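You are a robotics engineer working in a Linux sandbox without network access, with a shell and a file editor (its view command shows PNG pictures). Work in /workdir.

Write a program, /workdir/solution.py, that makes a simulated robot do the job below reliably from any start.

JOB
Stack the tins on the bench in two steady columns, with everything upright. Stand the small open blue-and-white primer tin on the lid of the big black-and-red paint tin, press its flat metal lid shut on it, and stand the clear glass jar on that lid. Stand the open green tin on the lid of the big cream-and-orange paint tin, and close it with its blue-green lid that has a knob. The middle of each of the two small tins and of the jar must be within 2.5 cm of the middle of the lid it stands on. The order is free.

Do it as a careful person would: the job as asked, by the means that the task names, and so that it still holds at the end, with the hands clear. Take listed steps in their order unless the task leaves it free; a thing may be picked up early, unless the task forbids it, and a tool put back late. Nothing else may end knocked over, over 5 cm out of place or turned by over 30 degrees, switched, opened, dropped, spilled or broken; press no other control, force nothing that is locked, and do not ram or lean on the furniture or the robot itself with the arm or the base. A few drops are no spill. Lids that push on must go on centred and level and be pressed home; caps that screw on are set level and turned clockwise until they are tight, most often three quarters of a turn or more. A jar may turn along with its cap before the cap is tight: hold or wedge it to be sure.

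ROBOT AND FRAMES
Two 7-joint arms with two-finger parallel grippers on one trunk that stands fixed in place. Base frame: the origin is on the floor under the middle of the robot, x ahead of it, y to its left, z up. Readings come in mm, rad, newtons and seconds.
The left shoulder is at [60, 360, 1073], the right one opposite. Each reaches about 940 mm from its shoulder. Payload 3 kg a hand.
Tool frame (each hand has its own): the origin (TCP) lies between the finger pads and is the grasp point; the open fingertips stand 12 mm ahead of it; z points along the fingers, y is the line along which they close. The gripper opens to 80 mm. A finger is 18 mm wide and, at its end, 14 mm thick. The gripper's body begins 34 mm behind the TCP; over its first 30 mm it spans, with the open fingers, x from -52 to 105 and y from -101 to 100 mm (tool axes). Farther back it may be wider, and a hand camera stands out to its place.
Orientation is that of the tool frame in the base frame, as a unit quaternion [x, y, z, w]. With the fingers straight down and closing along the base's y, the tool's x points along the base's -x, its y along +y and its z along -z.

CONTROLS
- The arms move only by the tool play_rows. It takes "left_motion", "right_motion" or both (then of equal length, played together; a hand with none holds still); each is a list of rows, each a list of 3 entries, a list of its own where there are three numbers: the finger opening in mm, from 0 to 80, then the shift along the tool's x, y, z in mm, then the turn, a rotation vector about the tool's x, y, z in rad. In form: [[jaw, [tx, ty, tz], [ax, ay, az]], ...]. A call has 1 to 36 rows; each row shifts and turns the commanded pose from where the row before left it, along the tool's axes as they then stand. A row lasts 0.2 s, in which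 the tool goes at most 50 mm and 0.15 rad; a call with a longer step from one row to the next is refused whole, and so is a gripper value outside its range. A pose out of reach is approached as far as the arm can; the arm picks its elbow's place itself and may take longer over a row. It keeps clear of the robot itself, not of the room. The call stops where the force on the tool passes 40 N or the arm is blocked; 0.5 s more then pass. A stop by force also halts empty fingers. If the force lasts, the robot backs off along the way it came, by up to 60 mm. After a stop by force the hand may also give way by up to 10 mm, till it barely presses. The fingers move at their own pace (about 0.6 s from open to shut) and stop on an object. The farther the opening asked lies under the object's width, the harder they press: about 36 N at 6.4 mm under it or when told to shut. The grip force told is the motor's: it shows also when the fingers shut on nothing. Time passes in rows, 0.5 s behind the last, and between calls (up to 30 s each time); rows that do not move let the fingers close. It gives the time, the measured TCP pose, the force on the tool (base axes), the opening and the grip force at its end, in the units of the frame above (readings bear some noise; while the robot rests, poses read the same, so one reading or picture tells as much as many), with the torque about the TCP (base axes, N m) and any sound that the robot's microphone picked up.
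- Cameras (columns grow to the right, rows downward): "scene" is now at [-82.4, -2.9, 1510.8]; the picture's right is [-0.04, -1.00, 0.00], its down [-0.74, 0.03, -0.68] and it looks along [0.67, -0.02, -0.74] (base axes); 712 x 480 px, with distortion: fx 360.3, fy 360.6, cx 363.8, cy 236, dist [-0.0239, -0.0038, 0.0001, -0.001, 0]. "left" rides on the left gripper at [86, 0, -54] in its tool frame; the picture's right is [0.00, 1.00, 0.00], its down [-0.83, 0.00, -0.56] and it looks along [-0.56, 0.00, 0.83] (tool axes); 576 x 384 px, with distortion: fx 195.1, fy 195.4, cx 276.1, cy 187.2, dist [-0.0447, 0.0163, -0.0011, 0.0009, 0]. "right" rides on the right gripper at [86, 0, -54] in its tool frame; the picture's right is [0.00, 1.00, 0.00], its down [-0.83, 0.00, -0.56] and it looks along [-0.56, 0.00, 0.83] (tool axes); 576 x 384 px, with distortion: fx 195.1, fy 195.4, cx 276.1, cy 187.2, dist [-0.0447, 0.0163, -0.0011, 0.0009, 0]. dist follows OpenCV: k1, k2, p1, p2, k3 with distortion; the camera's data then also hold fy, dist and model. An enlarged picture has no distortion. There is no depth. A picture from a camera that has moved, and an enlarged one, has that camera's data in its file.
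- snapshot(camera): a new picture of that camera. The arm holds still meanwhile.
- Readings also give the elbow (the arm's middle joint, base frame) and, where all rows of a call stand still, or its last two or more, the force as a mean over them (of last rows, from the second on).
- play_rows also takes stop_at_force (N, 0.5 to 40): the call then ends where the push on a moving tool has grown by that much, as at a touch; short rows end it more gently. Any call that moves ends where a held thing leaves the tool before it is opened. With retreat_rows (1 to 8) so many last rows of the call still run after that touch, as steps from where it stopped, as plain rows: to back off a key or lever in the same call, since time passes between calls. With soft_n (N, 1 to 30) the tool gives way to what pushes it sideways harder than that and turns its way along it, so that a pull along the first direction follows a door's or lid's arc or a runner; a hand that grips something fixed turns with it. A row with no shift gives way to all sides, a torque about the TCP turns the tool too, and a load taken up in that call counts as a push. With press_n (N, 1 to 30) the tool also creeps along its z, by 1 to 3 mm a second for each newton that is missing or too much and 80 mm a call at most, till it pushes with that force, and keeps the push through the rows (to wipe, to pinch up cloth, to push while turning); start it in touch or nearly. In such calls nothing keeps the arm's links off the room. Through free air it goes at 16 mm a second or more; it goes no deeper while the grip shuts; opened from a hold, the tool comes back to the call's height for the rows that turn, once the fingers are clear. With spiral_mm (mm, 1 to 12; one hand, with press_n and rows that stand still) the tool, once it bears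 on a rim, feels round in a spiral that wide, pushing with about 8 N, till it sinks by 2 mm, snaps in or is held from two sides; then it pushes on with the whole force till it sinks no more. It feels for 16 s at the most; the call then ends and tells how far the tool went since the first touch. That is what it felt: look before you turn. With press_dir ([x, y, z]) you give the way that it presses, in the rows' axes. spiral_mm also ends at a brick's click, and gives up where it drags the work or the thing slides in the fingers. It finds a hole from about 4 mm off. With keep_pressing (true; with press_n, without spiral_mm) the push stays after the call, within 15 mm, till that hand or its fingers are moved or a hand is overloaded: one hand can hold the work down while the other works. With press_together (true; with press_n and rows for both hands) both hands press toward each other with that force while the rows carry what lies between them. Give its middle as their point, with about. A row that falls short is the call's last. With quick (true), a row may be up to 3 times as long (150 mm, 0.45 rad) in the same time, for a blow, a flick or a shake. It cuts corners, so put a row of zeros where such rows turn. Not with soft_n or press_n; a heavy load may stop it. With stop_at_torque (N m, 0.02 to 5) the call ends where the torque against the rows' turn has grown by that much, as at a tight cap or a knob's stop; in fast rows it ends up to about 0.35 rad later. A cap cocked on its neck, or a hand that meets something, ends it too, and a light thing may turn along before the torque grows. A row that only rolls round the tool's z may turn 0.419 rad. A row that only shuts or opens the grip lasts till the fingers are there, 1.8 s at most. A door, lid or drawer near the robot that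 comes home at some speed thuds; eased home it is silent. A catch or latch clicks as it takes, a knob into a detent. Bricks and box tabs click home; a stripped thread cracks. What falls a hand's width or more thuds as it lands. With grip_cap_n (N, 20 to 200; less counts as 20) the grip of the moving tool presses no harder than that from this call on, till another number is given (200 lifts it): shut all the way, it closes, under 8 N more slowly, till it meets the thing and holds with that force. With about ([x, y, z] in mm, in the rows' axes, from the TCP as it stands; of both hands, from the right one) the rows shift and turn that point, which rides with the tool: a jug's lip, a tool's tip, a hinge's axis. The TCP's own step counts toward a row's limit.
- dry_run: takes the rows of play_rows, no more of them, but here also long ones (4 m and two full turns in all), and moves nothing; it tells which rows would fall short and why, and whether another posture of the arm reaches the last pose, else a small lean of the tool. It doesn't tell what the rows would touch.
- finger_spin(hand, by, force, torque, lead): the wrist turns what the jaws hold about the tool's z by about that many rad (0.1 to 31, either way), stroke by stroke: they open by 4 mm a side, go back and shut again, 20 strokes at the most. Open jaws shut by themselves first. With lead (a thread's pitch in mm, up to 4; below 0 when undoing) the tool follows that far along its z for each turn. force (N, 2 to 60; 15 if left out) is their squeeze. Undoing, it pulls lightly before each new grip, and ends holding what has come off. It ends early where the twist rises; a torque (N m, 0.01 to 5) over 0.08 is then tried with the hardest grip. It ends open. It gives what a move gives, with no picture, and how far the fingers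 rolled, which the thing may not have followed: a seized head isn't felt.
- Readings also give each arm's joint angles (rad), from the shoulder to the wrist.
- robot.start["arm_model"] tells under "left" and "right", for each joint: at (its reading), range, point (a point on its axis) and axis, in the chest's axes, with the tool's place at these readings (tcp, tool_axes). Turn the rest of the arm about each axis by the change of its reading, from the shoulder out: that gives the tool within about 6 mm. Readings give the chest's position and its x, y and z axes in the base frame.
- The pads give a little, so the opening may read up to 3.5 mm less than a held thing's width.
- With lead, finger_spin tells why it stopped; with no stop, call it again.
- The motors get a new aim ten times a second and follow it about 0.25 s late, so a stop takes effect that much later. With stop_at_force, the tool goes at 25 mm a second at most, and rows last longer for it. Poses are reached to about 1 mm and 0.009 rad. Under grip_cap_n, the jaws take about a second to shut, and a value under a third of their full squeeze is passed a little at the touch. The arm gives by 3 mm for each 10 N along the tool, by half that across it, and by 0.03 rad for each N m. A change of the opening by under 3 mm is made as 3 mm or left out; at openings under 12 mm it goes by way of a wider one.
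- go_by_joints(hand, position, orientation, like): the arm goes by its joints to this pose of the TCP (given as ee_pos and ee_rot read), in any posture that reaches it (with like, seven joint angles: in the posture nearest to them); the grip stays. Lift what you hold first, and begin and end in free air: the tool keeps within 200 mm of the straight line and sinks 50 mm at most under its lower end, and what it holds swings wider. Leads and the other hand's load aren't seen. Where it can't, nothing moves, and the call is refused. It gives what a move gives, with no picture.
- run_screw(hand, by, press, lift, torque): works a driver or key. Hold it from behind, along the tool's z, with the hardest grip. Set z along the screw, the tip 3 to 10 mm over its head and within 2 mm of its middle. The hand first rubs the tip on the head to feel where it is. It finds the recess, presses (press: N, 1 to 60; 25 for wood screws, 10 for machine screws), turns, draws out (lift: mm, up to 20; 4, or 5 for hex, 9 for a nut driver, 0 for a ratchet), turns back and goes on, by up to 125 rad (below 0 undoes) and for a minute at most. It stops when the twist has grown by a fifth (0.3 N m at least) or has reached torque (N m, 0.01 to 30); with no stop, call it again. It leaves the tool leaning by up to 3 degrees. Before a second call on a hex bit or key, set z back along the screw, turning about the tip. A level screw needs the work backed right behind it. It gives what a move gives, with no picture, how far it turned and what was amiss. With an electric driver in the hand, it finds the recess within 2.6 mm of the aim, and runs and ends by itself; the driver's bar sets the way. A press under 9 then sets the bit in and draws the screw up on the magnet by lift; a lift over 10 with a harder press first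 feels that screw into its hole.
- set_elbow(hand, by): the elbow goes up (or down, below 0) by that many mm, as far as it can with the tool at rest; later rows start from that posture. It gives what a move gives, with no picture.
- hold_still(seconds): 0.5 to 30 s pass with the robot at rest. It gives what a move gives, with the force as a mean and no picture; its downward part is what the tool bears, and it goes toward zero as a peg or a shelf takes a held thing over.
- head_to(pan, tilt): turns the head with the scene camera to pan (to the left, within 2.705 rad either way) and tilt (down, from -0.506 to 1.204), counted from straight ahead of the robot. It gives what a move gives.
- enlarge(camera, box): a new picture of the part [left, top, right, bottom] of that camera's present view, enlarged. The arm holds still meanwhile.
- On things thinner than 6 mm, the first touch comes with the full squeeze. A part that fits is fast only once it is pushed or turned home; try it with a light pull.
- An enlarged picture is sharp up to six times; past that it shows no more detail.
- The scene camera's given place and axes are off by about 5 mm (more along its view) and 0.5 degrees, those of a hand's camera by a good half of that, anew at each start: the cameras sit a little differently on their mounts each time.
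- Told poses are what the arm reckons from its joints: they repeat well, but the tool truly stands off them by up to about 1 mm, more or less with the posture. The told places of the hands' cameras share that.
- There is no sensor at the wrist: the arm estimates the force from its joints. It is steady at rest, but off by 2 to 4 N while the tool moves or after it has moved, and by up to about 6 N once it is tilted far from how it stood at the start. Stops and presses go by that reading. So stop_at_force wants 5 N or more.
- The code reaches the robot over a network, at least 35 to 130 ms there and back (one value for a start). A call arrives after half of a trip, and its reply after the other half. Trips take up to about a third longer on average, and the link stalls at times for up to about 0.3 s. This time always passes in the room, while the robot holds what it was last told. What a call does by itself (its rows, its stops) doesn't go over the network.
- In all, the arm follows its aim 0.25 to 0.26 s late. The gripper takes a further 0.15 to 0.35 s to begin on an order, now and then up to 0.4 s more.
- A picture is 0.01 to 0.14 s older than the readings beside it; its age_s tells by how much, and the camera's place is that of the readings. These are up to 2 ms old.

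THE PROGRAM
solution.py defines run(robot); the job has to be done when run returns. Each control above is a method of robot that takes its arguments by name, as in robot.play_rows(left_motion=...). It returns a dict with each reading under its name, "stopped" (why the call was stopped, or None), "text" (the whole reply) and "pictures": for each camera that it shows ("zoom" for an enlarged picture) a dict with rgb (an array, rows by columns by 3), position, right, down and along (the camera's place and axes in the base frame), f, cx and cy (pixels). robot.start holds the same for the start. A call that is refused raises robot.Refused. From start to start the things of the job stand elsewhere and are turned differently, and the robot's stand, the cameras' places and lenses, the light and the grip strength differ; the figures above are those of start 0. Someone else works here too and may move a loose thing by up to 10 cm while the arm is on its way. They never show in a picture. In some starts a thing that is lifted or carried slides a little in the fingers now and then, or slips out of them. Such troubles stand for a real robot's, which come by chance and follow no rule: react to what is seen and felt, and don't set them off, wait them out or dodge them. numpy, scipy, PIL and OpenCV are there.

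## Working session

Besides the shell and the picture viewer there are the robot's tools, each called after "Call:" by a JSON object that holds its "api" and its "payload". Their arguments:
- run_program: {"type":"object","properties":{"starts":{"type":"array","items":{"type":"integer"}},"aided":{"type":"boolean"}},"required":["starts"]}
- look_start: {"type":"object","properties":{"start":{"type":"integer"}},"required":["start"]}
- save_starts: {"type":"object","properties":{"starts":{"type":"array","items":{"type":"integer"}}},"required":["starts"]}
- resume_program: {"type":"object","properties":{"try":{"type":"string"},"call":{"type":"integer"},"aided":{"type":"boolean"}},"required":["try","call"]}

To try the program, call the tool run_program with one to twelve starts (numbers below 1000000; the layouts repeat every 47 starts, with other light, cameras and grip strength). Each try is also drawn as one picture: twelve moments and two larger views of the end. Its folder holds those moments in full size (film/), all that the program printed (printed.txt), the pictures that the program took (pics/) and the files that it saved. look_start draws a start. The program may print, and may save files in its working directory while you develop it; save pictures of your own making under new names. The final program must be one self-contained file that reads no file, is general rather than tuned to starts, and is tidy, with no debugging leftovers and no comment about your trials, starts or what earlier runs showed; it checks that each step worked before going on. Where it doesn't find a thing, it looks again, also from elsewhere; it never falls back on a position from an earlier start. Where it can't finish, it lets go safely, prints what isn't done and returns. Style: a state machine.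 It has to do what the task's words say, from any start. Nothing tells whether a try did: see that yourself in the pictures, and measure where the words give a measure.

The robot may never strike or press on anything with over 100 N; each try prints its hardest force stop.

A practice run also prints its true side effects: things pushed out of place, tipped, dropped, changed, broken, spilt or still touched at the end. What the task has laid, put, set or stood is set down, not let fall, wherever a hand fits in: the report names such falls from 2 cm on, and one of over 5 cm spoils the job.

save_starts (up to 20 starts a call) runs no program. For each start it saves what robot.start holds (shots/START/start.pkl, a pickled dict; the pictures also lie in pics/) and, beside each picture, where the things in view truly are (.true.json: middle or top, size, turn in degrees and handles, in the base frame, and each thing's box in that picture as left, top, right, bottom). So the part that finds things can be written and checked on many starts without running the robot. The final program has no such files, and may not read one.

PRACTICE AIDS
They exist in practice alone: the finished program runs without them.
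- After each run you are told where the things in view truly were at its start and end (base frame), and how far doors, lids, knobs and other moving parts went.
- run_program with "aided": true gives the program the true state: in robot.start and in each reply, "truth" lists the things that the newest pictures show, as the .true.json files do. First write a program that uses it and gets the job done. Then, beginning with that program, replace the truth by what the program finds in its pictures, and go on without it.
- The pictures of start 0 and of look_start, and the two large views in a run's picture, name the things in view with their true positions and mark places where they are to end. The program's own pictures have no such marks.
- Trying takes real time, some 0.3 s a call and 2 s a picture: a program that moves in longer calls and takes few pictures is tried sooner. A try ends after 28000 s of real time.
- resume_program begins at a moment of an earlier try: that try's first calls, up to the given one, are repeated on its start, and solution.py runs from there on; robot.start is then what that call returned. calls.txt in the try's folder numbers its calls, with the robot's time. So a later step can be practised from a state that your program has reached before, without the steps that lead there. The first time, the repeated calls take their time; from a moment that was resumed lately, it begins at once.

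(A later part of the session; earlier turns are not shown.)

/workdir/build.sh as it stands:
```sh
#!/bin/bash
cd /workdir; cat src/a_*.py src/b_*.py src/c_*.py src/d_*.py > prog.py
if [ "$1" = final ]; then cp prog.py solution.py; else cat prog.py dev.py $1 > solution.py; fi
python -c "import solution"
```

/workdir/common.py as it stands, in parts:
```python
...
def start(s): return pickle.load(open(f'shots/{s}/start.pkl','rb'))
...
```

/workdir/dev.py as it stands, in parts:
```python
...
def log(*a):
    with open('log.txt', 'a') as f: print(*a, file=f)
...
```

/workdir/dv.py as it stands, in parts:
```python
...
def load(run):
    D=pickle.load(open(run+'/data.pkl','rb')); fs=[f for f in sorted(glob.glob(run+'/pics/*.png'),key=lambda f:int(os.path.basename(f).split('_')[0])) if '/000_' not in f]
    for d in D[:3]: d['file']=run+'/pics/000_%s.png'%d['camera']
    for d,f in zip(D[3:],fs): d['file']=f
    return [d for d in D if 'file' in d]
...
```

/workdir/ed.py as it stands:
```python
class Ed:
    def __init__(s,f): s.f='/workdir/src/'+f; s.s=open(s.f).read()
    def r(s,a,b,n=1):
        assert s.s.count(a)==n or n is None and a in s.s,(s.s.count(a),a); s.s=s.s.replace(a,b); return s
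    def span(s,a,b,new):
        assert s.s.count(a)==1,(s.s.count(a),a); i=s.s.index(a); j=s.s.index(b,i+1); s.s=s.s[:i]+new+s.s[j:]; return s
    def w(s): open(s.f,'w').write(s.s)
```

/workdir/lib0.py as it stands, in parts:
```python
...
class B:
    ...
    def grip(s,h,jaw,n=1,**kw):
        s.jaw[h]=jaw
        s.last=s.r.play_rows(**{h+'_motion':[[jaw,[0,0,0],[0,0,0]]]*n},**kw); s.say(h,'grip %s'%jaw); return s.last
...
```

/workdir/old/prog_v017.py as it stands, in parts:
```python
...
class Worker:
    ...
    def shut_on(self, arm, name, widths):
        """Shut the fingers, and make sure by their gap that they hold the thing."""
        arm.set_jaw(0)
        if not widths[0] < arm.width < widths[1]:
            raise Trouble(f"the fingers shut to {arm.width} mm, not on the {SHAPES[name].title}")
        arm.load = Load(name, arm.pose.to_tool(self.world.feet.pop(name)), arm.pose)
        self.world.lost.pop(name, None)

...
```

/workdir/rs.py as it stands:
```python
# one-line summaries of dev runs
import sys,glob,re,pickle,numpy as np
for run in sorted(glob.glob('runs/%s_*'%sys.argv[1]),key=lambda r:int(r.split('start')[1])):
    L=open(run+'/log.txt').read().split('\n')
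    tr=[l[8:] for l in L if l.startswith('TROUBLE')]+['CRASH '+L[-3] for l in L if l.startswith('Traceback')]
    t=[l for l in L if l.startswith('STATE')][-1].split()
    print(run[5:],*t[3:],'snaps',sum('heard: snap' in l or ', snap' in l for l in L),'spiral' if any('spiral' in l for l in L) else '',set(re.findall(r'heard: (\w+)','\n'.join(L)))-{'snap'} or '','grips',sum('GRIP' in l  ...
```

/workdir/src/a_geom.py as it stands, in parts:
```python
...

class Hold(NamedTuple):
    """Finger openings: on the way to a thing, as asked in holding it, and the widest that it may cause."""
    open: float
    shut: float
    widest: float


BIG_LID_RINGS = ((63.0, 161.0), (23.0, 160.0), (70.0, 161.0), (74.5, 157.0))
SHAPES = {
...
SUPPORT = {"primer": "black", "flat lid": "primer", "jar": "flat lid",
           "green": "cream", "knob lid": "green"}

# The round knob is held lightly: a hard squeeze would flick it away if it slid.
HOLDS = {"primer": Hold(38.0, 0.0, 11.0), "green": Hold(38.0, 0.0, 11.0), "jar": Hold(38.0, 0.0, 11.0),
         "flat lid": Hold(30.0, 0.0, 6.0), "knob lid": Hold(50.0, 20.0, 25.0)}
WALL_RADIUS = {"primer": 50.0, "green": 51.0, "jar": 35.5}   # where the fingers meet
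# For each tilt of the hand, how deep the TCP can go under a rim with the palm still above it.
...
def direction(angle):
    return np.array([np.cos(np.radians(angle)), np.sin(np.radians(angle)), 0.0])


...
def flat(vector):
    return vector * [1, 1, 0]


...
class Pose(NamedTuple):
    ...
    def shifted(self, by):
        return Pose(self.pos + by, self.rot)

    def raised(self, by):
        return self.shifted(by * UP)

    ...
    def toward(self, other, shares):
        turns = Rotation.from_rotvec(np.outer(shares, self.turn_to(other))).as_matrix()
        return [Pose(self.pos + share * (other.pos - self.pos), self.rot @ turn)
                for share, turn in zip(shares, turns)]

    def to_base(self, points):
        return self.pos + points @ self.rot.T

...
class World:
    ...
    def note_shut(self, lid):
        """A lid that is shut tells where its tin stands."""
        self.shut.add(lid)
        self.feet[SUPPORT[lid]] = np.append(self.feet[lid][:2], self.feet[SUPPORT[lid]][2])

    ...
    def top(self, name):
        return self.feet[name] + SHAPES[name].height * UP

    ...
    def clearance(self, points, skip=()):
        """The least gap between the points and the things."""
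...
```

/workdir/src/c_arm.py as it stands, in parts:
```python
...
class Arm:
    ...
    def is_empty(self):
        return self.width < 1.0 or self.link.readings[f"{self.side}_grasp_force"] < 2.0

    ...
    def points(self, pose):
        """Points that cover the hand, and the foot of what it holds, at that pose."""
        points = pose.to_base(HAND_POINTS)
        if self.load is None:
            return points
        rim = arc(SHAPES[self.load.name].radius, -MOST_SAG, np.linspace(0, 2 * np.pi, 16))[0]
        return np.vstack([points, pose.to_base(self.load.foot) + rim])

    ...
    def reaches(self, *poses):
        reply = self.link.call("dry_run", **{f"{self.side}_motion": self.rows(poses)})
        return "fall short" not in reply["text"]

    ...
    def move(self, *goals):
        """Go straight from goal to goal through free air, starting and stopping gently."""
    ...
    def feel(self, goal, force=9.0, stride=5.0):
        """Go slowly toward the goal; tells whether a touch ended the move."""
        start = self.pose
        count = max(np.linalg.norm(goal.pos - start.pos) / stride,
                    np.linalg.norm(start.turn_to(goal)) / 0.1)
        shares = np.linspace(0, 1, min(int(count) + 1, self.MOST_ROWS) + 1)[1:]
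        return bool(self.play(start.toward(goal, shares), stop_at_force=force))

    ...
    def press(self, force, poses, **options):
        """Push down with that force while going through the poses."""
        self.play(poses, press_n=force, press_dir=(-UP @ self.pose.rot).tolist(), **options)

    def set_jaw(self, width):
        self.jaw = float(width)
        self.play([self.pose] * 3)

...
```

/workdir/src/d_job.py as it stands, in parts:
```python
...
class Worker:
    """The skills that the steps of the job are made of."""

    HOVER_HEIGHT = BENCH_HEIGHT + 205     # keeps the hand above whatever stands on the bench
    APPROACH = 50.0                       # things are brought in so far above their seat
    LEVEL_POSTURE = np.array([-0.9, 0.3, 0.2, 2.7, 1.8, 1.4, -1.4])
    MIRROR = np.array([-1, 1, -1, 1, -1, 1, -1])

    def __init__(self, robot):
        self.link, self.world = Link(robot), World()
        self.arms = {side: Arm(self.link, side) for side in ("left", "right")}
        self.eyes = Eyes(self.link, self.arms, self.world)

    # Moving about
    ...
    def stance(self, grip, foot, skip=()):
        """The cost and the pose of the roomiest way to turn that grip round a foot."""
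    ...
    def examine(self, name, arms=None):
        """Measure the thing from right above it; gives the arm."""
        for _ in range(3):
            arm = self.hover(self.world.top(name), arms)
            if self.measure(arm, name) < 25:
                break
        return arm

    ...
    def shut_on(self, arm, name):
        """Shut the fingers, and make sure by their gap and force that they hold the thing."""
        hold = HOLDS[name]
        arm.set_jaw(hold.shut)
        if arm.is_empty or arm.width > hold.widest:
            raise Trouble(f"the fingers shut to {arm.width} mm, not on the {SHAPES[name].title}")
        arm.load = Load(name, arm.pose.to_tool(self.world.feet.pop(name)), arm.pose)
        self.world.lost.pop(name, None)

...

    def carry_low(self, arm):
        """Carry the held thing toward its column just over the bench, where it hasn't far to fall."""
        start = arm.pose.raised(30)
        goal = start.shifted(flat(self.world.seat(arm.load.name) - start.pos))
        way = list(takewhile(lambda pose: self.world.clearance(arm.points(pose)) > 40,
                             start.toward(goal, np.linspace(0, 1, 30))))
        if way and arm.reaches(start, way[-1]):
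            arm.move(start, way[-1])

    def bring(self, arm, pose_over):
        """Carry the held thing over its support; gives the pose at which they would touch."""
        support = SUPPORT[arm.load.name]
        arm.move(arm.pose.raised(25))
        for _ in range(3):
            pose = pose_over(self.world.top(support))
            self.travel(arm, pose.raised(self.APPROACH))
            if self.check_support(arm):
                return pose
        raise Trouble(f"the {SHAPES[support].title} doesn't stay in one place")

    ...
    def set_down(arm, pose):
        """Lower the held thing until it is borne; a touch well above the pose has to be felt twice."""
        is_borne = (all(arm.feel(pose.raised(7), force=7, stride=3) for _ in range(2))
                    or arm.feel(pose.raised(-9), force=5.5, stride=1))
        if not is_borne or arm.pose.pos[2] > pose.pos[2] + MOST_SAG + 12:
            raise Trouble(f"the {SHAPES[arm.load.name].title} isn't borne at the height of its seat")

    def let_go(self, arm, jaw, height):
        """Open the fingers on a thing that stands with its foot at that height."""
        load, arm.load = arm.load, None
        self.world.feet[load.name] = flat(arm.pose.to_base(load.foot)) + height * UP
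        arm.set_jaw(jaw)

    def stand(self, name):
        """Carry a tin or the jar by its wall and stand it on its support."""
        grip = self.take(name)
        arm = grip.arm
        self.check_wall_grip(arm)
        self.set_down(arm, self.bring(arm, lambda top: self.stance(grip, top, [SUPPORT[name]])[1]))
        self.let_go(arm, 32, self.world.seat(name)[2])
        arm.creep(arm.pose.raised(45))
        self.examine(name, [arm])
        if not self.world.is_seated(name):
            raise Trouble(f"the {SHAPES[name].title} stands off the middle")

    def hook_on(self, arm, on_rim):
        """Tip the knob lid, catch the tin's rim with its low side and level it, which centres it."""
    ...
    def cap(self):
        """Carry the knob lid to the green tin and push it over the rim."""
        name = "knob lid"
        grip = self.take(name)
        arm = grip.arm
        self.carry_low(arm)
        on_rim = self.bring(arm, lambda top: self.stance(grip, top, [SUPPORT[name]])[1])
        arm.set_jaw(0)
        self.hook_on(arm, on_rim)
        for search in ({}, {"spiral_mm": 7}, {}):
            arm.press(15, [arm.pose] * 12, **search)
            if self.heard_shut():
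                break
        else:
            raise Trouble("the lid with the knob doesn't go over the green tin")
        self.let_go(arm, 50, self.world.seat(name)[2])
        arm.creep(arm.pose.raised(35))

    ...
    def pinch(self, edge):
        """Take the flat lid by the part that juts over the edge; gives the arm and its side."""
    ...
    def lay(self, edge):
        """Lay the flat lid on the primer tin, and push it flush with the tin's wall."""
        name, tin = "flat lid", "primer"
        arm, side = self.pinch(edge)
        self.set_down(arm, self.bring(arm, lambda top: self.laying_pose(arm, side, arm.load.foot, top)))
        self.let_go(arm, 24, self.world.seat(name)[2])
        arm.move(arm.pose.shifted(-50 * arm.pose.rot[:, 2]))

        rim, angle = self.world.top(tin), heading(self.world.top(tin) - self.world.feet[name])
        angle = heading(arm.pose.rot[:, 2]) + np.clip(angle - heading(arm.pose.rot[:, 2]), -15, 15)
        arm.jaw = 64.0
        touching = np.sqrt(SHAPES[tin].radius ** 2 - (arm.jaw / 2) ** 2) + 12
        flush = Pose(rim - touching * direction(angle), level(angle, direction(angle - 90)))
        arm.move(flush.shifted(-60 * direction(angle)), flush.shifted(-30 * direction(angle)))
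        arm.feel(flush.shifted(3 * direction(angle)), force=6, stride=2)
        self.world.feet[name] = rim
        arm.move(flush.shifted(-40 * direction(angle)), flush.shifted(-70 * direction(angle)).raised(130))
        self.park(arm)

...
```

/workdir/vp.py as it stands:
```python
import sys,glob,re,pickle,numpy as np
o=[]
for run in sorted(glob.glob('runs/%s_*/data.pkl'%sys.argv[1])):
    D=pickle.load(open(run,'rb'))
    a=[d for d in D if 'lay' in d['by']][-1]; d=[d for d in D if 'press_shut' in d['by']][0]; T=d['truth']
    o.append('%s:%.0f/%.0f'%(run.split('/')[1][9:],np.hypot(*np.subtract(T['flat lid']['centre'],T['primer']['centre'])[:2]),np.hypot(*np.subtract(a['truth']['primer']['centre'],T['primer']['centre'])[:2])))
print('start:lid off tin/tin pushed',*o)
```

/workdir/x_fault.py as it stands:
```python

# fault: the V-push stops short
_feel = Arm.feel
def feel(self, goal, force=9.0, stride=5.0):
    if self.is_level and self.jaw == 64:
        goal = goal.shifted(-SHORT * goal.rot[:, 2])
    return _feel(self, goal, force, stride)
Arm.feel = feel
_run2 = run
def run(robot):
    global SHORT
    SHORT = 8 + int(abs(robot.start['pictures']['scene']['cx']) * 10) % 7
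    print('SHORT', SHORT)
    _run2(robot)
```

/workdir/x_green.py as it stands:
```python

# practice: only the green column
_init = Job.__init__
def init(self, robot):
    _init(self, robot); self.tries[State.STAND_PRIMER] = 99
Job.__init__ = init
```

```bash
cd /workdir && python - <<'E'
from ed import Ed
Ed('c_arm.py').r('''        return self.width < 1.0 or self.link.readings[f"{self.side}_grasp_force"] < 2.0''','''        return self.width < 1.0''').w()
Ed('a_geom.py').span('class Hold(NamedTuple)','BIG_LID_RINGS = ','''class Hold(NamedTuple):
    """Finger gaps: on the way to a thing, and the least and the most that tell of a good hold."""
    open: float
    least: float
    most: float


''').span('# The round knob is held','WALL_RADIUS = {','''HOLDS = {"primer": Hold(38.0, 1.5, 11.0), "green": Hold(38.0, 1.5, 11.0), "jar": Hold(38.0, 1.5, 11.0),
         "flat lid": Hold(30.0, 1.0, 6.0), "knob lid": Hold(50.0, 14.0, 25.0)}
''').w()
Ed('d_job.py').r('''        """Shut the fingers, and make sure by their gap and force that they hold the thing."""
        hold = HOLDS[name]
        arm.set_jaw(hold.shut)
        if arm.is_empty or arm.width > hold.widest:
''','''        """Shut the fingers, and make sure by their gap that they hold the thing."""
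        arm.set_jaw(0)
        if not HOLDS[name].least < arm.width < HOLDS[name].most:
''').span('    def carry_low(self','    def bring(self','''    def carry(self, grip):
        """Bring a thing that is held from above to its support, low over the bench where that is clear."""
        arm, support = grip.arm, SUPPORT[grip.arm.load.name]
        arm.move(arm.pose.raised(self.LOW_CARRY))
        goal = arm.pose.shifted(flat(self.world.top(support) - arm.pose.to_base(arm.load.foot)))
        way = list(takewhile(lambda pose: self.world.clearance(arm.points(pose)) > 35,
                             arm.pose.toward(goal, np.linspace(0.1, 1, 28))))
        if way and arm.reaches(way[-1]):
            arm.move(way[-1])
        return self.bring(arm, lambda top: self.stance(grip, top, [support])[1])

''').r('''        arm.move(arm.pose.raised(25))
        for _ in range(3):
            pose = pose_over''','''        for _ in range(3):
            pose = pose_over''').r('''        self.set_down(arm, self.bring(arm, lambda top: self.stance(grip, top, [SUPPORT[name]])[1]))
''','''        self.set_down(arm, self.carry(grip))
''').r('''        self.carry_low(arm)
        on_rim = self.bring(arm, lambda top: self.stance(grip, top, [SUPPORT[name]])[1])
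        arm.set_jaw(0)
        self.hook_on(arm, on_rim)
''','''        self.hook_on(arm, self.carry(grip))
''').r('''        arm, side = self.pinch(edge)
''','''        arm, side = self.pinch(edge)
        arm.move(arm.pose.raised(25))
''').r('''    LEVEL_POSTURE =''','''    LOW_CARRY = 70.0                      # over the bench, where a thing hasn't far to fall
    LEVEL_POSTURE =''').r('self.let_go(arm, 50,','self.let_go(arm, HOLDS[name].open,').w()
E
sed -i 's/SHORT = 8 + .*/SHORT = 8 + int(abs(robot.start["left_ee_pos"][0]) * 10) % 9/' x_fault.py; ./build.sh x_fault.py
```

```text
(no output)
```

Call:
{"api": "run_program", "payload": {"starts": [31,38,41,42,44,45,46,4], "aided": true}}

```text
start 31: the program ran to its end; ended at 393 s after 243 calls; force stops 0; side effects: none; picture: runs/022_start31/film.png
truly, at the start (base frame, mm): primer tin middle [726.0, 329.0, 820.0], turned 64.0 degrees; lid middle [760.0, 50.0, 921.0], turned -90.0 degrees; lid middle [600.0, 350.0, 764.0], turned -90.0 degrees; brush jar middle [585.0, 20.0, 817.0], turned 100.0 degrees; spacer tin middle [583.0, -232.0, 829.0], turned 76.0 degrees; lid middle [754.0, -156.0, 921.0], turned 103.0 degrees; lid middle [620.0, -450.0, 784.0], turned -90.0 degrees
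truly, at the end (base frame, mm): primer tin middle [759.0, 50.0, 981.0], turned 59.0 degrees; lid middle [760.0, 50.0, 921.0], turned -90.0 degrees; lid middle [757.0, 52.0, 1041.0], turned -117.0 degrees; brush jar middle [761.0, 44.0, 1098.0], turned 84.0 degrees; spacer tin middle [754.0, -150.0, 990.0], turned 81.0 degrees; lid middle [754.0, -156.0, 921.0], turned 103.0 degrees; lid middle [754.0, -150.0, 1065.0], turned -64.0 degrees
truly, parts that move: dial turns from 0 (shut) to 355 (open) degrees: 0 at the start, 0 to 0 on the way, 0 at the end; fixings drawer slides from 0 (shut) to 330 (open) mm: 0 at the start, 0 to 0 on the way, 0 at the end; safety drawer slides from 0 (shut) to 330 (open) mm: 0 at the start, 0 to 0 on the way, 0 at the end
SHORT 9

start 38: the program ran to its end; ended at 406 s after 256 calls; force stops 0; side effects: none; picture: runs/022_start38/film.png
truly, at the start (base frame, mm): primer tin middle [717.0, 432.0, 820.0], turned 179.0 degrees; lid middle [760.0, 100.0, 921.0], turned -90.0 degrees; lid middle [600.0, 400.0, 764.0], turned -90.0 degrees; brush jar middle [573.0, -127.0, 817.0], turned 18.0 degrees; spacer tin middle [692.0, -251.0, 829.0], turned -103.0 degrees; lid middle [780.0, -76.0, 921.0], turned 88.0 degrees; lid middle [620.0, -400.0, 784.0], turned -90.0 degrees; dial middle [580.0, 160.0, 810.0], turned to 0.0 degrees (shut 0.0, open 355.0); setting timer middle [580.0, 160.0, 779.0], turned -90.0 degrees
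truly, at the end (base frame, mm): primer tin middle [763.0, 102.0, 981.0], turned 169.0 degrees; lid middle [760.0, 100.0, 921.0], turned -90.0 degrees; lid middle [759.0, 104.0, 1041.0], turned -119.0 degrees; brush jar middle [762.0, 102.0, 1098.0], turned 36.0 degrees; spacer tin middle [785.0, -76.0, 990.0], turned -104.0 degrees; lid middle [780.0, -76.0, 921.0], turned 88.0 degrees; lid middle [785.0, -76.0, 1066.0], turned -64.0 degrees
truly, parts that move: dial turns from 0 (shut) to 355 (open) degrees: 0 at the start, 0 to 0 on the way, 0 at the end; fixings drawer slides from 0 (shut) to 330 (open) mm: 0 at the start, 0 to 0 on the way, 0 at the end; safety drawer slides from 0 (shut) to 330 (open) mm: 0 at the start, 0 to 0 on the way, 0 at the end; tiling drawer slides from 0 (shut) to 330 (open) mm: 0 at the start, 0 to 0 on the way, 0 at the end
SHORT 12
PRESS_FLAT_LID: the flat metal lid didn't snap shut

start 41: the program ran to its end; ended at 402 s after 260 calls; force stops 0; side effects: none; picture: runs/022_start41/film.png
truly, at the start (base frame, mm): primer tin middle [759.0, 425.0, 820.0], turned -173.0 degrees; lid middle [730.0, 151.0, 921.0], turned -16.0 degrees; lid middle [600.0, 450.0, 764.0], turned -90.0 degrees; brush jar middle [625.0, -12.0, 817.0], turned -75.0 degrees; spacer tin middle [633.0, -203.0, 829.0], turned 94.0 degrees; lid middle [780.0, -50.0, 921.0], turned -90.0 degrees; lid middle [620.0, -350.0, 784.0], turned -90.0 degrees; dial middle [580.0, 210.0, 810.0], turned to 0.0 degrees (shut 0.0, open 355.0); setting timer middle [580.0, 210.0, 779.0], turned -90.0 degrees
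truly, at the end (base frame, mm): primer tin middle [730.0, 151.0, 981.0], turned 165.0 degrees; lid middle [730.0, 151.0, 921.0], turned -16.0 degrees; lid middle [727.0, 153.0, 1041.0], turned -126.0 degrees; brush jar middle [728.0, 152.0, 1098.0], turned -81.0 degrees; spacer tin middle [782.0, -50.0, 990.0], turned 123.0 degrees; lid middle [780.0, -50.0, 921.0], turned -90.0 degrees; lid middle [782.0, -50.0, 1066.0], turned -68.0 degrees
truly, parts that move: dial turns from 0 (shut) to 355 (open) degrees: 0 at the start, 0 to 0 on the way, 0 at the end; fixings drawer slides from 0 (shut) to 330 (open) mm: 0 at the start, 0 to 0 on the way, 0 at the end; safety drawer slides from 0 (shut) to 330 (open) mm: 0 at the start, 0 to 0 on the way, 0 at the end
SHORT 14
PRESS_FLAT_LID: the flat metal lid didn't snap shut

start 42: the program ran to its end; ended at 367 s after 225 calls; force stops 0; side effects: none; picture: runs/022_start42/film.png
truly, at the start (base frame, mm): primer tin middle [802.0, 359.0, 820.0], turned 66.0 degrees; lid middle [810.0, 150.0, 921.0], turned -90.0 degrees; lid middle [650.0, 450.0, 764.0], turned -90.0 degrees; brush jar middle [643.0, 61.0, 817.0], turned 103.0 degrees; spacer tin middle [711.0, -216.0, 829.0], turned 16.0 degrees; lid middle [830.0, -50.0, 921.0], turned -90.0 degrees; lid middle [670.0, -350.0, 784.0], turned -90.0 degrees; dial middle [630.0, 210.0, 810.0], turned to 0.0 degrees (shut 0.0, open 355.0)
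truly, at the end (base frame, mm): primer tin middle [810.0, 149.0, 981.0], turned 68.0 degrees; lid middle [810.0, 150.0, 921.0], turned -90.0 degrees; lid middle [808.0, 152.0, 1041.0], turned -128.0 degrees; brush jar middle [810.0, 149.0, 1098.0], turned 88.0 degrees; spacer tin middle [833.0, -44.0, 990.0], turned 48.0 degrees; lid middle [830.0, -50.0, 921.0], turned -90.0 degrees; lid middle [833.0, -44.0, 1065.0], turned -69.0 degrees
truly, parts that move: dial turns from 0 (shut) to 355 (open) degrees: 0 at the start, 0 to 0 on the way, 0 at the end; fixings drawer slides from 0 (shut) to 330 (open) mm: 0 at the start, 0 to 0 on the way, 0 at the end; safety drawer slides from 0 (shut) to 330 (open) mm: 0 at the start, 0 to 0 on the way, 0 at the end
SHORT 14

start 44: the program ran to its end; ended at 366 s after 221 calls; force stops 0; side effects: none; picture: runs/022_start44/film.png
truly, at the start (base frame, mm): primer tin middle [635.0, 499.0, 820.0], turned -114.0 degrees; lid middle [721.0, 138.0, 921.0], turned -176.0 degrees; lid middle [600.0, 350.0, 764.0], turned -90.0 degrees; brush jar middle [615.0, -132.0, 817.0], turned 23.0 degrees; spacer tin middle [607.0, -277.0, 829.0], turned 8.0 degrees; lid middle [780.0, -150.0, 921.0], turned -90.0 degrees; lid middle [620.0, -450.0, 784.0], turned -90.0 degrees; emulsion tin middle [780.0, -150.0, 840.0], turned -90.0 degrees; dial middle [580.0, 110.0, 810.0], turned to 0.0 degrees (shut 0.0, open 355.0)
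truly, at the end (base frame, mm): primer tin middle [723.0, 138.0, 981.0], turned -145.0 degrees; lid middle [721.0, 138.0, 921.0], turned -176.0 degrees; lid middle [723.0, 138.0, 1042.0], turned -110.0 degrees; brush jar middle [724.0, 139.0, 1098.0], turned 22.0 degrees; spacer tin middle [779.0, -148.0, 990.0], turned -3.0 degrees; lid middle [780.0, -150.0, 921.0], turned -90.0 degrees; lid middle [779.0, -148.0, 1065.0], turned -65.0 degrees
truly, parts that move: dial turns from 0 (shut) to 355 (open) degrees: 0 at the start, 0 to 0 on the way, 0 at the end; fixings drawer slides from 0 (shut) to 330 (open) mm: 0 at the start, 0 to 0 on the way, 0 at the end; safety drawer slides from 0 (shut) to 330 (open) mm: 0 at the start, 0 to 0 on the way, 0 at the end; tiling drawer slides from 0 (shut) to 330 (open) mm: 0 at the start, 0 to 0 on the way, 0 at the end
SHORT 8

start 45: the program ran to its end; ended at 361 s after 223 calls; force stops 0; side effects: none; picture: runs/022_start45/film.png
truly, at the start (base frame, mm): primer tin middle [798.0, 383.0, 820.0], turned 62.0 degrees; lid middle [776.0, 141.0, 921.0], turned 78.0 degrees; lid middle [650.0, 400.0, 764.0], turned -90.0 degrees; brush jar middle [625.0, -74.0, 817.0], turned 98.0 degrees; spacer tin middle [668.0, -253.0, 829.0], turned -136.0 degrees; lid middle [828.0, -73.0, 921.0], turned -5.0 degrees; lid middle [670.0, -400.0, 784.0], turned -90.0 degrees; dial middle [630.0, 160.0, 810.0], turned to 0.0 degrees (shut 0.0, open 355.0)
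truly, at the end (base frame, mm): primer tin middle [777.0, 143.0, 981.0], turned 63.0 degrees; lid middle [776.0, 141.0, 921.0], turned 78.0 degrees; lid middle [775.0, 146.0, 1041.0], turned -125.0 degrees; brush jar middle [776.0, 145.0, 1098.0], turned 115.0 degrees; spacer tin middle [827.0, -70.0, 990.0], turned -146.0 degrees; lid middle [828.0, -73.0, 921.0], turned -5.0 degrees; lid middle [827.0, -70.0, 1065.0], turned -65.0 degrees
truly, parts that move: dial turns from 0 (shut) to 355 (open) degrees: 0 at the start, 0 to 0 on the way, 0 at the end; fixings drawer slides from 0 (shut) to 330 (open) mm: 0 at the start, 0 to 0 on the way, 0 at the end; safety drawer slides from 0 (shut) to 330 (open) mm: 0 at the start, 0 to 0 on the way, 0 at the end
SHORT 15

start 46: the program ran to its end; ended at 377 s after 223 calls; force stops 0; side effects: none; picture: runs/022_start46/film.png
truly, at the start (base frame, mm): primer tin middle [782.0, 420.0, 820.0], turned 139.0 degrees; lid middle [759.0, 217.0, 921.0], turned 173.0 degrees; lid middle [650.0, 450.0, 764.0], turned -90.0 degrees; brush jar middle [621.0, 34.0, 817.0], turned 130.0 degrees; spacer tin middle [629.0, -222.0, 829.0], turned 173.0 degrees; lid middle [782.0, -20.0, 921.0], turned -95.0 degrees; lid middle [670.0, -350.0, 784.0], turned -90.0 degrees; emulsion tin middle [782.0, -20.0, 840.0], turned -95.0 degrees; dial middle [630.0, 210.0, 810.0], turned to 0.0 degrees (shut 0.0, open 355.0)
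truly, at the end (base frame, mm): primer tin middle [760.0, 217.0, 981.0], turned 121.0 degrees; lid middle [759.0, 217.0, 921.0], turned 173.0 degrees; lid middle [758.0, 219.0, 1042.0], turned -126.0 degrees; brush jar middle [761.0, 218.0, 1098.0], turned 144.0 degrees; spacer tin middle [781.0, -15.0, 990.0], turned -155.0 degrees; lid middle [782.0, -20.0, 921.0], turned -95.0 degrees; lid middle [781.0, -15.0, 1065.0], turned -66.0 degrees
truly, parts that move: dial turns from 0 (shut) to 355 (open) degrees: 0 at the start, 0 to 0 on the way, 0 at the end; fixings drawer slides from 0 (shut) to 330 (open) mm: 0 at the start, 0 to 0 on the way, 0 at the end; safety drawer slides from 0 (shut) to 330 (open) mm: 0 at the start, 0 to 0 on the way, 0 at the end
SHORT 9

start 4: the program ran to its end; ended at 401 s after 242 calls; force stops 0; side effects: none; picture: runs/022_start4/film.png
truly, at the start (base frame, mm): primer tin middle [604.0, 206.0, 820.0], turned 21.0 degrees; lid middle [593.0, 42.0, 921.0], turned -84.0 degrees; lid middle [450.0, 350.0, 764.0], turned -90.0 degrees; brush jar middle [457.0, -227.0, 817.0], turned 109.0 degrees; spacer tin middle [600.0, -309.0, 829.0], turned -95.0 degrees; lid middle [630.0, -150.0, 921.0], turned -90.0 degrees; lid middle [470.0, -450.0, 784.0], turned -90.0 degrees; dial middle [430.0, 110.0, 810.0], turned to 0.0 degrees (shut 0.0, open 355.0); masonry paint tin middle [593.0, 42.0, 840.0], turned -84.0 degrees; setting timer middle [430.0, 110.0, 779.0], turned -90.0 degrees; emulsion tin middle [630.0, -150.0, 840.0], turned -90.0 degrees
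truly, at the end (base frame, mm): primer tin middle [596.0, 44.0, 981.0], turned 5.0 degrees; lid middle [593.0, 42.0, 921.0], turned -84.0 degrees; lid middle [596.0, 44.0, 1042.0], turned -121.0 degrees; brush jar middle [597.0, 43.0, 1098.0], turned 102.0 degrees; spacer tin middle [632.0, -146.0, 990.0], turned -82.0 degrees; lid middle [630.0, -150.0, 921.0], turned -90.0 degrees; lid middle [632.0, -146.0, 1065.0], turned -57.0 degrees
truly, parts that move: dial turns from 0 (shut) to 355 (open) degrees: 0 at the start, 0 to 0 on the way, 0 at the end; fixings drawer slides from 0 (shut) to 330 (open) mm: 0 at the start, 0 to 0 on the way, 0 at the end; safety drawer slides from 0 (shut) to 330 (open) mm: 0 at the start, 0 to 0 on the way, 0 at the end; tiling drawer slides from 0 (shut) to 330 (open) mm: 0 at the start, 0 to 0 on the way, 0 at the end
SHORT 13
```

```bash
cd /workdir && python rs.py 022; for s in 31 45 44; do grep "STATE press_flat" -A14 runs/022_start$s/log.txt | sed '/world/,$d' | sed 's/ T \[[^]]*\]//; s/ q \[[^]]*\]//' | cut -c1-150 | tail -n +3; grep -h "TRUE flat\|TRUE primer" runs/022_start$s/log.txt | tail -3; echo; done; python vp.py 018; grep -h -o "heard.*" runs/022_start31/log.txt; grep -i "snap" runs/022_start31/calls.txt | head
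```

```text
022_start4 t=394 rss=187 sys=1 cpu 14 snaps 3  {'pop'} grips 5 maxtilt 14 | 
022_start31 t=386 rss=187 sys=1 cpu 17 snaps 3  {'pop'} grips 4 maxtilt 9 | 
022_start38 t=399 rss=197 sys=1 cpu 16 snaps 2   grips 4 maxtilt 14 | press_flat_lid the flat metal lid didn't snap shut
022_start41 t=396 rss=207 sys=1 cpu 17 snaps 3  {'pop'} grips 4 maxtilt 14 | press_flat_lid the flat metal lid didn't snap shut
022_start42 t=361 rss=188 sys=0 cpu 14 snaps 2   grips 4 maxtilt 14 | 
022_start44 t=360 rss=188 sys=1 cpu 15 snaps 2   grips 4 maxtilt 14 | 
022_start45 t=355 rss=187 sys=1 cpu 13 snaps 3  {'pop'} grips 4 maxtilt 14 | 
022_start46 t=371 rss=187 sys=1 cpu 15 snaps 2   grips 4 maxtilt 14 | 
      #130 find sight left flat lid 28 pitch 0.52 0.94 0.94 0.16 [ 753.2   53.  1040. ] err [ 0.2 -2. ]
    #132 210.2 l play 4  [756.7, 51.5, 1097.6] F [-0.2, -0.6, 0.1] w 0.0 26.6 
    #133 212.4 l play 8 {'stop_at_force': 9.0} [755.6, 51.5, 1061.1] F [1.2, 0.0, 1.2] w 0.0 26.4 
    #134 215.8 l play 14 {'press_n': 26} [755.8, 51.4, 1058.3] F [-1.4, 2.1, 26.7] w 0.0 27.0 
    #135 216.8 l play 2  [755.9, 51.4, 1057.8] F [0.4, 0.2, 17.4] w 0.0 26.5  heard: pop
    #136 218.6 l play 6 {'press_n': 6} [756.1, 51.3, 1058.1] F [1.5, 0.6, 5.9] w 0.0 26.7  heard: snap
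    #137 220.0 l play 4 {'press_n': 6} [759.5, 48.6, 1058.0] F [-0.4, 1.6, 6.9] w 0.0 26.7 
        TRUE flat lid [753.0, 54.0, 1041.0] -> [756.0, 52.0, 1041.0] tilt 0 [1039.0, 1043.0]
    #138 223.4 l play 14 {'press_n': 26} [759.5, 48.5, 1057.6] F [-1.8, 2.7, 26.7] w 0.0 26.9 
    #139 224.6 l play 3  [760.1, 48.1, 1083.4] F [0.5, -0.1, -0.1] w 0.0 26.7  heard: snap
        TRUE flat lid [746.0, 64.0, 1049.0] -> [746.0, 65.0, 1042.0] tilt 0 [1040.0, 1044.0]
        TRUE flat lid [746.0, 65.0, 1042.0] -> [753.0, 55.0, 1042.0] tilt 0 [1040.0, 1043.0]
        TRUE flat lid [753.0, 54.0, 1041.0] -> [756.0, 52.0, 1041.0] tilt 0 [1039.0, 1043.0]

      #110 find sight left flat lid 28 pitch 0.51 0.86 0.86 0.14 [ 770.7  152.  1040. ] err [ 0.7 -1. ]
    #112 183.8 l play 4  [775.8, 150.8, 1097.6] F [-0.3, 0.9, -0.5] w 0.0 28.6 
    #113 186.0 l play 8 {'stop_at_force': 9.0} [776.2, 150.6, 1060.5] F [1.2, -1.0, -0.1] w 0.0 28.5 
    #114 189.3 l play 14 {'press_n': 26} [776.4, 150.8, 1057.0] F [1.3, 1.0, 26.6] w 0.0 29.2 
    #115 190.3 l play 2  [776.9, 150.7, 1056.5] F [1.9, 0.6, 17.9] w 0.0 29.2  heard: pop
    #116 192.0 l play 6 {'press_n': 6} [776.5, 150.8, 1056.8] F [3.6, -0.4, 5.9] w 0.0 28.8  heard: snap
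    #117 193.5 l play 5 {'press_n': 6} [782.0, 141.8, 1056.9] F [-1.6, 4.1, 6.9] w 0.0 28.6 
        TRUE flat lid [770.0, 153.0, 1041.0] -> [774.0, 146.0, 1041.0] tilt 0 [1039.0, 1043.0]
    #118 196.9 l play 14 {'press_n': 26} [782.2, 141.4, 1056.6] F [-3.4, 5.5, 26.5] w 0.0 28.9 
    #119 198.0 l play 3  [782.3, 140.4, 1082.0] F [0.2, 1.5, -1.3] w 0.0 28.4  heard: snap
        TRUE flat lid [768.0, 159.0, 1050.0] -> [767.0, 160.0, 1042.0] tilt 0 [1040.0, 1044.0]
        TRUE flat lid [768.0, 160.0, 1042.0] -> [770.0, 153.0, 1042.0] tilt 0 [1040.0, 1043.0]
        TRUE flat lid [770.0, 153.0, 1041.0] -> [774.0, 146.0, 1041.0] tilt 0 [1039.0, 1043.0]

      #111 find sight left flat lid 28 pitch 0.52 0.87 0.87 0.12 0.10 0.08 [ 720.3  144.6 1040. ] err [1.3 1.6]
    #113 189.3 l play 4  [725.5, 142.5, 1097.7] F [0.3, -1.3, -0.4] w 0.0 18.7 
    #114 191.4 l play 8 {'stop_at_force': 9.0} [725.7, 142.3, 1060.5] F [1.1, -0.3, 0.5] w 0.0 18.9 
    #115 194.8 l play 14 {'press_n': 26} [726.2, 141.9, 1058.3] F [-2.6, 1.7, 26.3] w 0.0 19.0 
    #116 195.7 l play 2  [727.0, 141.8, 1058.6] F [-0.4, 0.7, 18.7] w 0.0 18.5 
    #117 197.4 l play 6 {'press_n': 6} [726.6, 141.9, 1058.9] F [1.1, -0.3, 5.3] w 0.0 18.7 
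    #118 198.8 l play 4 {'press_n': 6} [729.2, 137.6, 1058.8] F [1.0, 3.7, 7.0] w 0.0 18.9 
        TRUE flat lid [719.0, 143.0, 1042.0] -> [721.0, 139.0, 1042.0] tilt 0 [1040.0, 1044.0]
    #119 202.1 l play 14 {'press_n': 26} [729.9, 137.0, 1057.9] F [0.1, 2.8, 26.2] w 0.0 18.5  heard: snap
    #120 203.3 l play 3  [729.4, 137.2, 1087.0] F [0.1, -0.6, 0.8] w 0.0 18.2 
        TRUE flat lid [722.0, 139.0, 1041.0] -> [723.0, 138.0, 1042.0] tilt 0 [1040.0, 1043.0]
        TRUE flat lid [710.0, 152.0, 1042.0] -> [719.0, 143.0, 1042.0] tilt 0 [1040.0, 1043.0]
        TRUE flat lid [719.0, 143.0, 1042.0] -> [721.0, 139.0, 1042.0] tilt 0 [1040.0, 1044.0]
        TRUE flat lid [722.0, 139.0, 1041.0] -> [723.0, 138.0, 1042.0] tilt 0 [1040.0, 1043.0]

start:lid off tin/tin pushed 26:1/0 27:1/1 29:1/4 31:2/0 33:1/0 35:1/2 36:1/0 37:1/1
heard: pop
heard: snap
heard: snap
heard: snap
24 16.0 s snapshot
28 19.9 s snapshot
31 24.1 s snapshot
34 28.5 s snapshot
37 32.9 s snapshot
42 40.9 s snapshot
45 45.5 s snapshot
48 49.9 s snapshot
51 54.8 s snapshot
60 70.7 s snapshot
```

```bash
cd /workdir && for r in 022_start4 022_start38 022_start41 022_start42 022_start46 020_start39; do echo $r $(grep "TRUE primer" runs/$r/log.txt | tail -1 | sed 's/.*->//'); awk '/^STATE/{p=($2=="press_flat_lid")} p' runs/$r/log.txt | grep "heard\|TRUE\|press_n': 26" | sed 's/ T \[[^]]*\]//; s/ w .* q \[[^]]*\]//; s/TRUE flat lid .*->/LID/' | cut -c1-130 ; done; grep -n -i "snap\|pop" runs/022_start31/printed.txt | head -3; ls runs/022_start31
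```

```text
022_start4 [596.0, 44.0, 981.0] tilt 0 [923.0, 1040.0]
    #125 217.6 l play 14 {'press_n': 26} [597.7, 47.8, 1057.2] F [-0.9, 2.3, 26.1] 
    #126 218.5 l play 2  [597.8, 47.7, 1056.8] F [0.9, -0.3, 14.6]  heard: pop
    #127 220.3 l play 6 {'press_n': 6} [597.6, 47.8, 1057.0] F [2.1, -1.3, 6.4]  heard: snap
        LID [595.0, 46.0, 1041.0] tilt 0 [1039.0, 1043.0]
    #129 225.3 l play 14 {'press_n': 26} [602.2, 40.3, 1056.5] F [-2.0, 1.8, 26.3]  heard: snap
        LID [595.0, 44.0, 1041.0] tilt 0 [1040.0, 1043.0]
022_start38 [763.0, 102.0, 981.0] tilt 0 [923.0, 1040.0]
    #114 197.0 l play 14 {'press_n': 26} [762.2, 106.2, 1056.8] F [-3.6, 3.2, 25.7] 
        LID [758.0, 105.0, 1042.0] tilt 0 [1040.0, 1044.0]
    #118 204.7 l play 14 {'press_n': 26} [766.2, 99.4, 1057.1] F [-3.0, 4.2, 25.2] 
    #149 230.8 l play 14 {'press_n': 26} [765.1, 101.0, 1056.6] F [-3.8, 1.5, 27.1] 
    #153 238.1 l play 14 {'press_n': 26} [766.4, 99.3, 1056.5] F [-3.5, 3.6, 26.0] 
    #154 239.4 l play 3  [766.6, 98.8, 1084.3] F [-0.3, 1.0, 1.0]  heard: snap
022_start41 [729.0, 151.0, 982.0] tilt 0 [923.0, 1040.0]
    #120 201.7 l play 14 {'press_n': 26} [729.0, 158.5, 1057.4] F [-4.5, 2.3, 25.3] 
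    #121 202.7 l play 2  [729.5, 158.6, 1056.9] F [0.4, -2.0, 14.8]  heard: pop
    #122 204.4 l play 6 {'press_n': 6} [729.2, 158.6, 1057.1] F [0.3, -1.0, 6.4]  heard: snap
        LID [725.0, 156.0, 1041.0] tilt 0 [1039.0, 1043.0]
    #124 209.3 l play 14 {'press_n': 26} [734.5, 149.2, 1056.8] F [-1.4, 2.1, 24.9] 
    #154 232.8 l play 14 {'press_n': 26} [731.6, 152.2, 1056.9] F [-5.1, -0.1, 25.8] 
        LID [727.0, 153.0, 1041.0] tilt 0 [1039.0, 1043.0]
    #158 240.2 l play 14 {'press_n': 26} [734.4, 149.6, 1056.9] F [-6.2, 2.4, 26.1] 
    #159 241.4 l play 3  [734.1, 148.5, 1086.5] F [-0.7, -0.6, 0.2]  heard: snap
022_start42 [809.0, 150.0, 981.0] tilt 0 [923.0, 1040.0]
    #114 193.0 l play 14 {'press_n': 26} [807.2, 160.1, 1056.8] F [-2.5, 2.1, 25.1] 
        LID [807.0, 152.0, 1042.0] tilt 0 [1040.0, 1044.0]
    #118 200.6 l play 14 {'press_n': 26} [811.9, 151.4, 1056.3] F [-3.8, 2.2, 26.5] 
    #119 201.7 l play 3  [812.3, 149.7, 1082.1] F [-1.7, -1.1, -1.1]  heard: snap
022_start46 [760.0, 217.0, 982.0] tilt 0 [923.0, 1040.0]
    #116 199.3 l play 14 {'press_n': 26} [764.1, 220.6, 1057.7] F [-3.6, 0.0, 26.3] 
        LID [758.0, 219.0, 1042.0] tilt 0 [1040.0, 1044.0]
    #120 206.9 l play 14 {'press_n': 26} [766.1, 216.5, 1057.8] F [-1.9, 3.8, 26.0] 
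    #121 208.2 l play 3  [766.6, 215.0, 1086.6] F [-1.3, -1.0, 0.8]  heard: snap
020_start39 [742.0, 259.0, 981.0] tilt 0 [923.0, 1040.0]
    #120 201.4 l play 14 {'press_n': 26} [741.0, 267.1, 1057.0] F [-3.8, 0.0, 27.0] 
    #121 218.2 l play 14 {'press_n': 26, 'spiral_mm': 7} [744.4, 262.3, 1056.9] F [3.5, 2.8, 8.5] 
        LID [738.0, 262.0, 1041.0] tilt 0 [1039.0, 1043.0]
    #122 221.6 l play 14 {'press_n': 26} [744.5, 261.7, 1056.5] F [0.9, 4.4, 26.1] 
    #153 246.5 l play 14 {'press_n': 26} [745.0, 262.5, 1056.2] F [-4.1, -0.8, 26.0] 
    #154 263.3 l play 14 {'press_n': 26, 'spiral_mm': 7} [743.7, 255.6, 1056.8] F [4.8, -1.5, 8.5]  heard: snap
        LID [743.0, 260.0, 1041.0] tilt 0 [1039.0, 1043.0]
calls.txt
data.pkl
film
film.png
log.txt
pics
printed.txt
solution.py
```

```bash
cd /workdir && cat > x_try.py <<'E'

def run(robot):
    w = Worker(robot); arm = w.arms['left']; arm.jaw = 0.0
    def show(tag):
        r = w.link.readings
        T = [t for t in r.get('truth', []) if t['name'] in ('lid', 'primer tin') and t['centre'][2] > 950]
        print(tag, arm.pose.pos, r['left_force'], [l for l in r['text'].splitlines() if l.startswith('heard')], [(t['centre'], t['yaw']) for t in T])
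    show('start')
    arm.feel(arm.pose.raised(1062 - arm.pose.pos[2]))
    for shift in ([-6, 6, 0], [6, -6, 0], [4, -4, 0]):
        arm.press(6, [arm.pose] * 8); show('touch')
        arm.press(6, arm.pose.toward(arm.pose.shifted(np.array(shift, float)), np.linspace(0, 1, 8))); show('slid')
        arm.move(arm.pose.raised(10)); show('up')
E
./build.sh x_try.py; sed -n 119,123p runs/022_start46/calls.txt; python - <<'E'
import pickle
D=pickle.load(open('/workdir/runs/022_start46/data.pkl','rb')); print(D[-1]['truth']['flat lid'],D[-1]['truth']['primer'])
E
```

```text
119 203.5 s play_rows
120 206.9 s play_rows
121 208.2 s play_rows
122 208.3 s dry_run
123 213.2 s play_rows
{'name': 'lid', 'centre': [758.0, 219.0, 1042.0], 'size': [105.0, 105.0, 4.0], 'yaw': -126.0, 'tilt': 0, 'foot_top_z': [1040.0, 1043.0]} {'name': 'primer tin', 'centre': [760.0, 217.0, 981.0], 'size': [106.0, 106.0, 117.0], 'yaw': 121.0, 'tilt': 0, 'foot_top_z': [923.0, 1040.0]}
```

Call:
{"api": "resume_program", "payload": {"try": "022_start46", "call": 121, "aided": true}}

```text
start 46: the program ran to its end; ended at 226 s after 10 calls; force stops 0; side effects: none; picture: runs/023_start46/film.png
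truly, at the start (base frame, mm): primer tin middle [782.0, 420.0, 820.0], turned 139.0 degrees; lid middle [759.0, 217.0, 921.0], turned 173.0 degrees; lid middle [650.0, 450.0, 764.0], turned -90.0 degrees; brush jar middle [621.0, 34.0, 817.0], turned 130.0 degrees; spacer tin middle [629.0, -222.0, 829.0], turned 173.0 degrees; lid middle [782.0, -20.0, 921.0], turned -95.0 degrees; lid middle [670.0, -350.0, 784.0], turned -90.0 degrees; emulsion tin middle [782.0, -20.0, 840.0], turned -95.0 degrees; dial middle [630.0, 210.0, 810.0], turned to 0.0 degrees (shut 0.0, open 355.0)
truly, at the end (base frame, mm): primer tin middle [760.0, 217.0, 981.0], turned 121.0 degrees; lid middle [759.0, 217.0, 921.0], turned 173.0 degrees; lid middle [758.0, 219.0, 1041.0], turned -126.0 degrees; brush jar middle [621.0, 34.0, 817.0], turned 130.0 degrees; spacer tin middle [629.0, -222.0, 829.0], turned 173.0 degrees; lid middle [782.0, -20.0, 921.0], turned -95.0 degrees; lid middle [670.0, -350.0, 784.0], turned -90.0 degrees; masonry paint tin middle [759.0, 217.0, 840.0], turned 173.0 degrees; dial middle [630.0, 210.0, 810.0], turned to 0.0 degrees (shut 0.0, open 355.0); setting timer middle [630.0, 210.0, 779.0], turned -90.0 degrees; emulsion tin middle [782.0, -20.0, 840.0], turned -95.0 degrees; filling spatula middle [996.0, 167.0, 788.0], turned 113.0 degrees; corner trowel middle [1053.0, 245.0, 808.0], turned 9.0 degrees; fixings drawer middle [785.0, 292.0, 634.0], slid to 0.0 (shut 0.0, open 330.0)
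truly, parts that move: dial turns from 0 (shut) to 355 (open) degrees: 0 at the start, 0 to 0 on the way, 0 at the end; fixings drawer slides from 0 (shut) to 330 (open) mm: 0 at the start, 0 to 0 on the way, 0 at the end; safety drawer slides from 0 (shut) to 330 (open) mm: 0 at the start, 0 to 0 on the way, 0 at the end
start [ 766.7  215.1 1086.5] [-1.3, -1.0, 0.8] ['heard: snap'] [([760.0, 217.0, 981.0], 121.0), ([758.0, 219.0, 1042.0], -126.0)]
touch [ 766.5  215.1 1058. ] [-0.8, 0.0, 6.0] [] [([760.0, 217.0, 981.0], 121.0), ([758.0, 219.0, 1042.0], -126.0)]
slid [ 760.3  220.4 1058.3] [2.5, -2.7, 5.6] [] [([760.0, 217.0, 981.0], 121.0), ([758.0, 219.0, 1042.0], -126.0)]
up [ 759.8  222.  1065. ] [-0.4, -0.6, 0.8] [] [([760.0, 217.0, 981.0], 121.0), ([758.0, 219.0, 1042.0], -126.0)]
touch [ 759.8  222.1 1058. ] [-0.4, -0.7, 5.6] [] [([760.0, 217.0, 981.0], 121.0), ([758.0, 219.0, 1042.0], -126.0)]
slid [ 766.   216.2 1057.6] [-3.5, 3.0, 4.8] ['heard: pop'] [([760.0, 217.0, 981.0], 121.0), ([758.0, 219.0, 1041.0], -126.0)]
up [ 765.9  215.5 1065.2] [-0.9, 0.2, 0.8] ['heard: snap'] [([760.0, 217.0, 981.0], 121.0), ([758.0, 219.0, 1041.0], -126.0)]
touch [ 765.9  215.3 1057.6] [-1.4, 0.0, 5.3] [] [([760.0, 217.0, 981.0], 121.0), ([758.0, 219.0, 1041.0], -126.0)]
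slid [ 769.7  212.6 1057.4] [-3.1, 1.4, 5.9] [] [([760.0, 217.0, 981.0], 121.0), ([758.0, 219.0, 1041.0], -126.0)]
up [ 770.2  211.2 1064.9] [-0.7, -0.5, 0.9] [] [([760.0, 217.0, 981.0], 121.0), ([758.0, 219.0, 1041.0], -126.0)]
```

```bash
cd /workdir && python - <<'E'
from ed import Ed
Ed('c_arm.py').r('''keeps its latest readings and counts the lids that are shut by their sounds.''','''and keeps its latest readings and the latest sound of a lid.''').r(
'self.shut_lids = 0','self.lid_sound = None').r('''                self.shut_lids += line.count("snap") - line.count("pop")
''','''                self.lid_sound = [self.lid_sound, *re.findall("snap|pop", line)][-1]
''').w()
Ed('a_geom.py').r('from collections import Counter','import re\nfrom collections import Counter').w()
Ed('d_job.py').r('''        """Has one more lid snapped shut than is noted, and not popped open again?"""
        return self.link.shut_lids > len(self.world.shut)
''','''        """Has a lid snapped shut, and not popped open again, since the last one was noted?"""
        return self.link.lid_sound == "snap"
''').r('''        self.world.note_shut(name)
''','''        self.world.note_shut(name)
        self.link.lid_sound = None
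''').w()
E
cat > x_fault2.py <<'E'

# faults on the first attempt of each step
ONCE = set()
RNG = [None]
def once(k):
    if k in ONCE: return False
    ONCE.add(k); return True
_bring = Worker.bring
def bring(self, arm, pose_over):
    name = arm.load.name
    pose = _bring(self, arm, pose_over)
    if name != 'flat lid' and once(name):
        d = {'knob lid': 6, 'jar': 20}.get(name, 23) * direction(RNG[0].uniform(0, 360))
        log('FAULT', name, d)
        pose = pose.shifted(d); arm.move(pose.raised(50))
    return pose
Worker.bring = bring
_shut = Worker.shut_on
def shut_on(self, arm, name):
    if name == 'flat lid' and once(name):
        arm.move(arm.pose.shifted(-25 * arm.pose.rot[:, 2]))
    _shut(self, arm, name)
Worker.shut_on = shut_on
_run2 = run
def run(robot):
    RNG[0] = np.random.default_rng(int(abs(robot.start["left_ee_pos"][0]) * 10))
    _run2(robot)
E
./build.sh x_fault2.py
```

```text
(no output)
```

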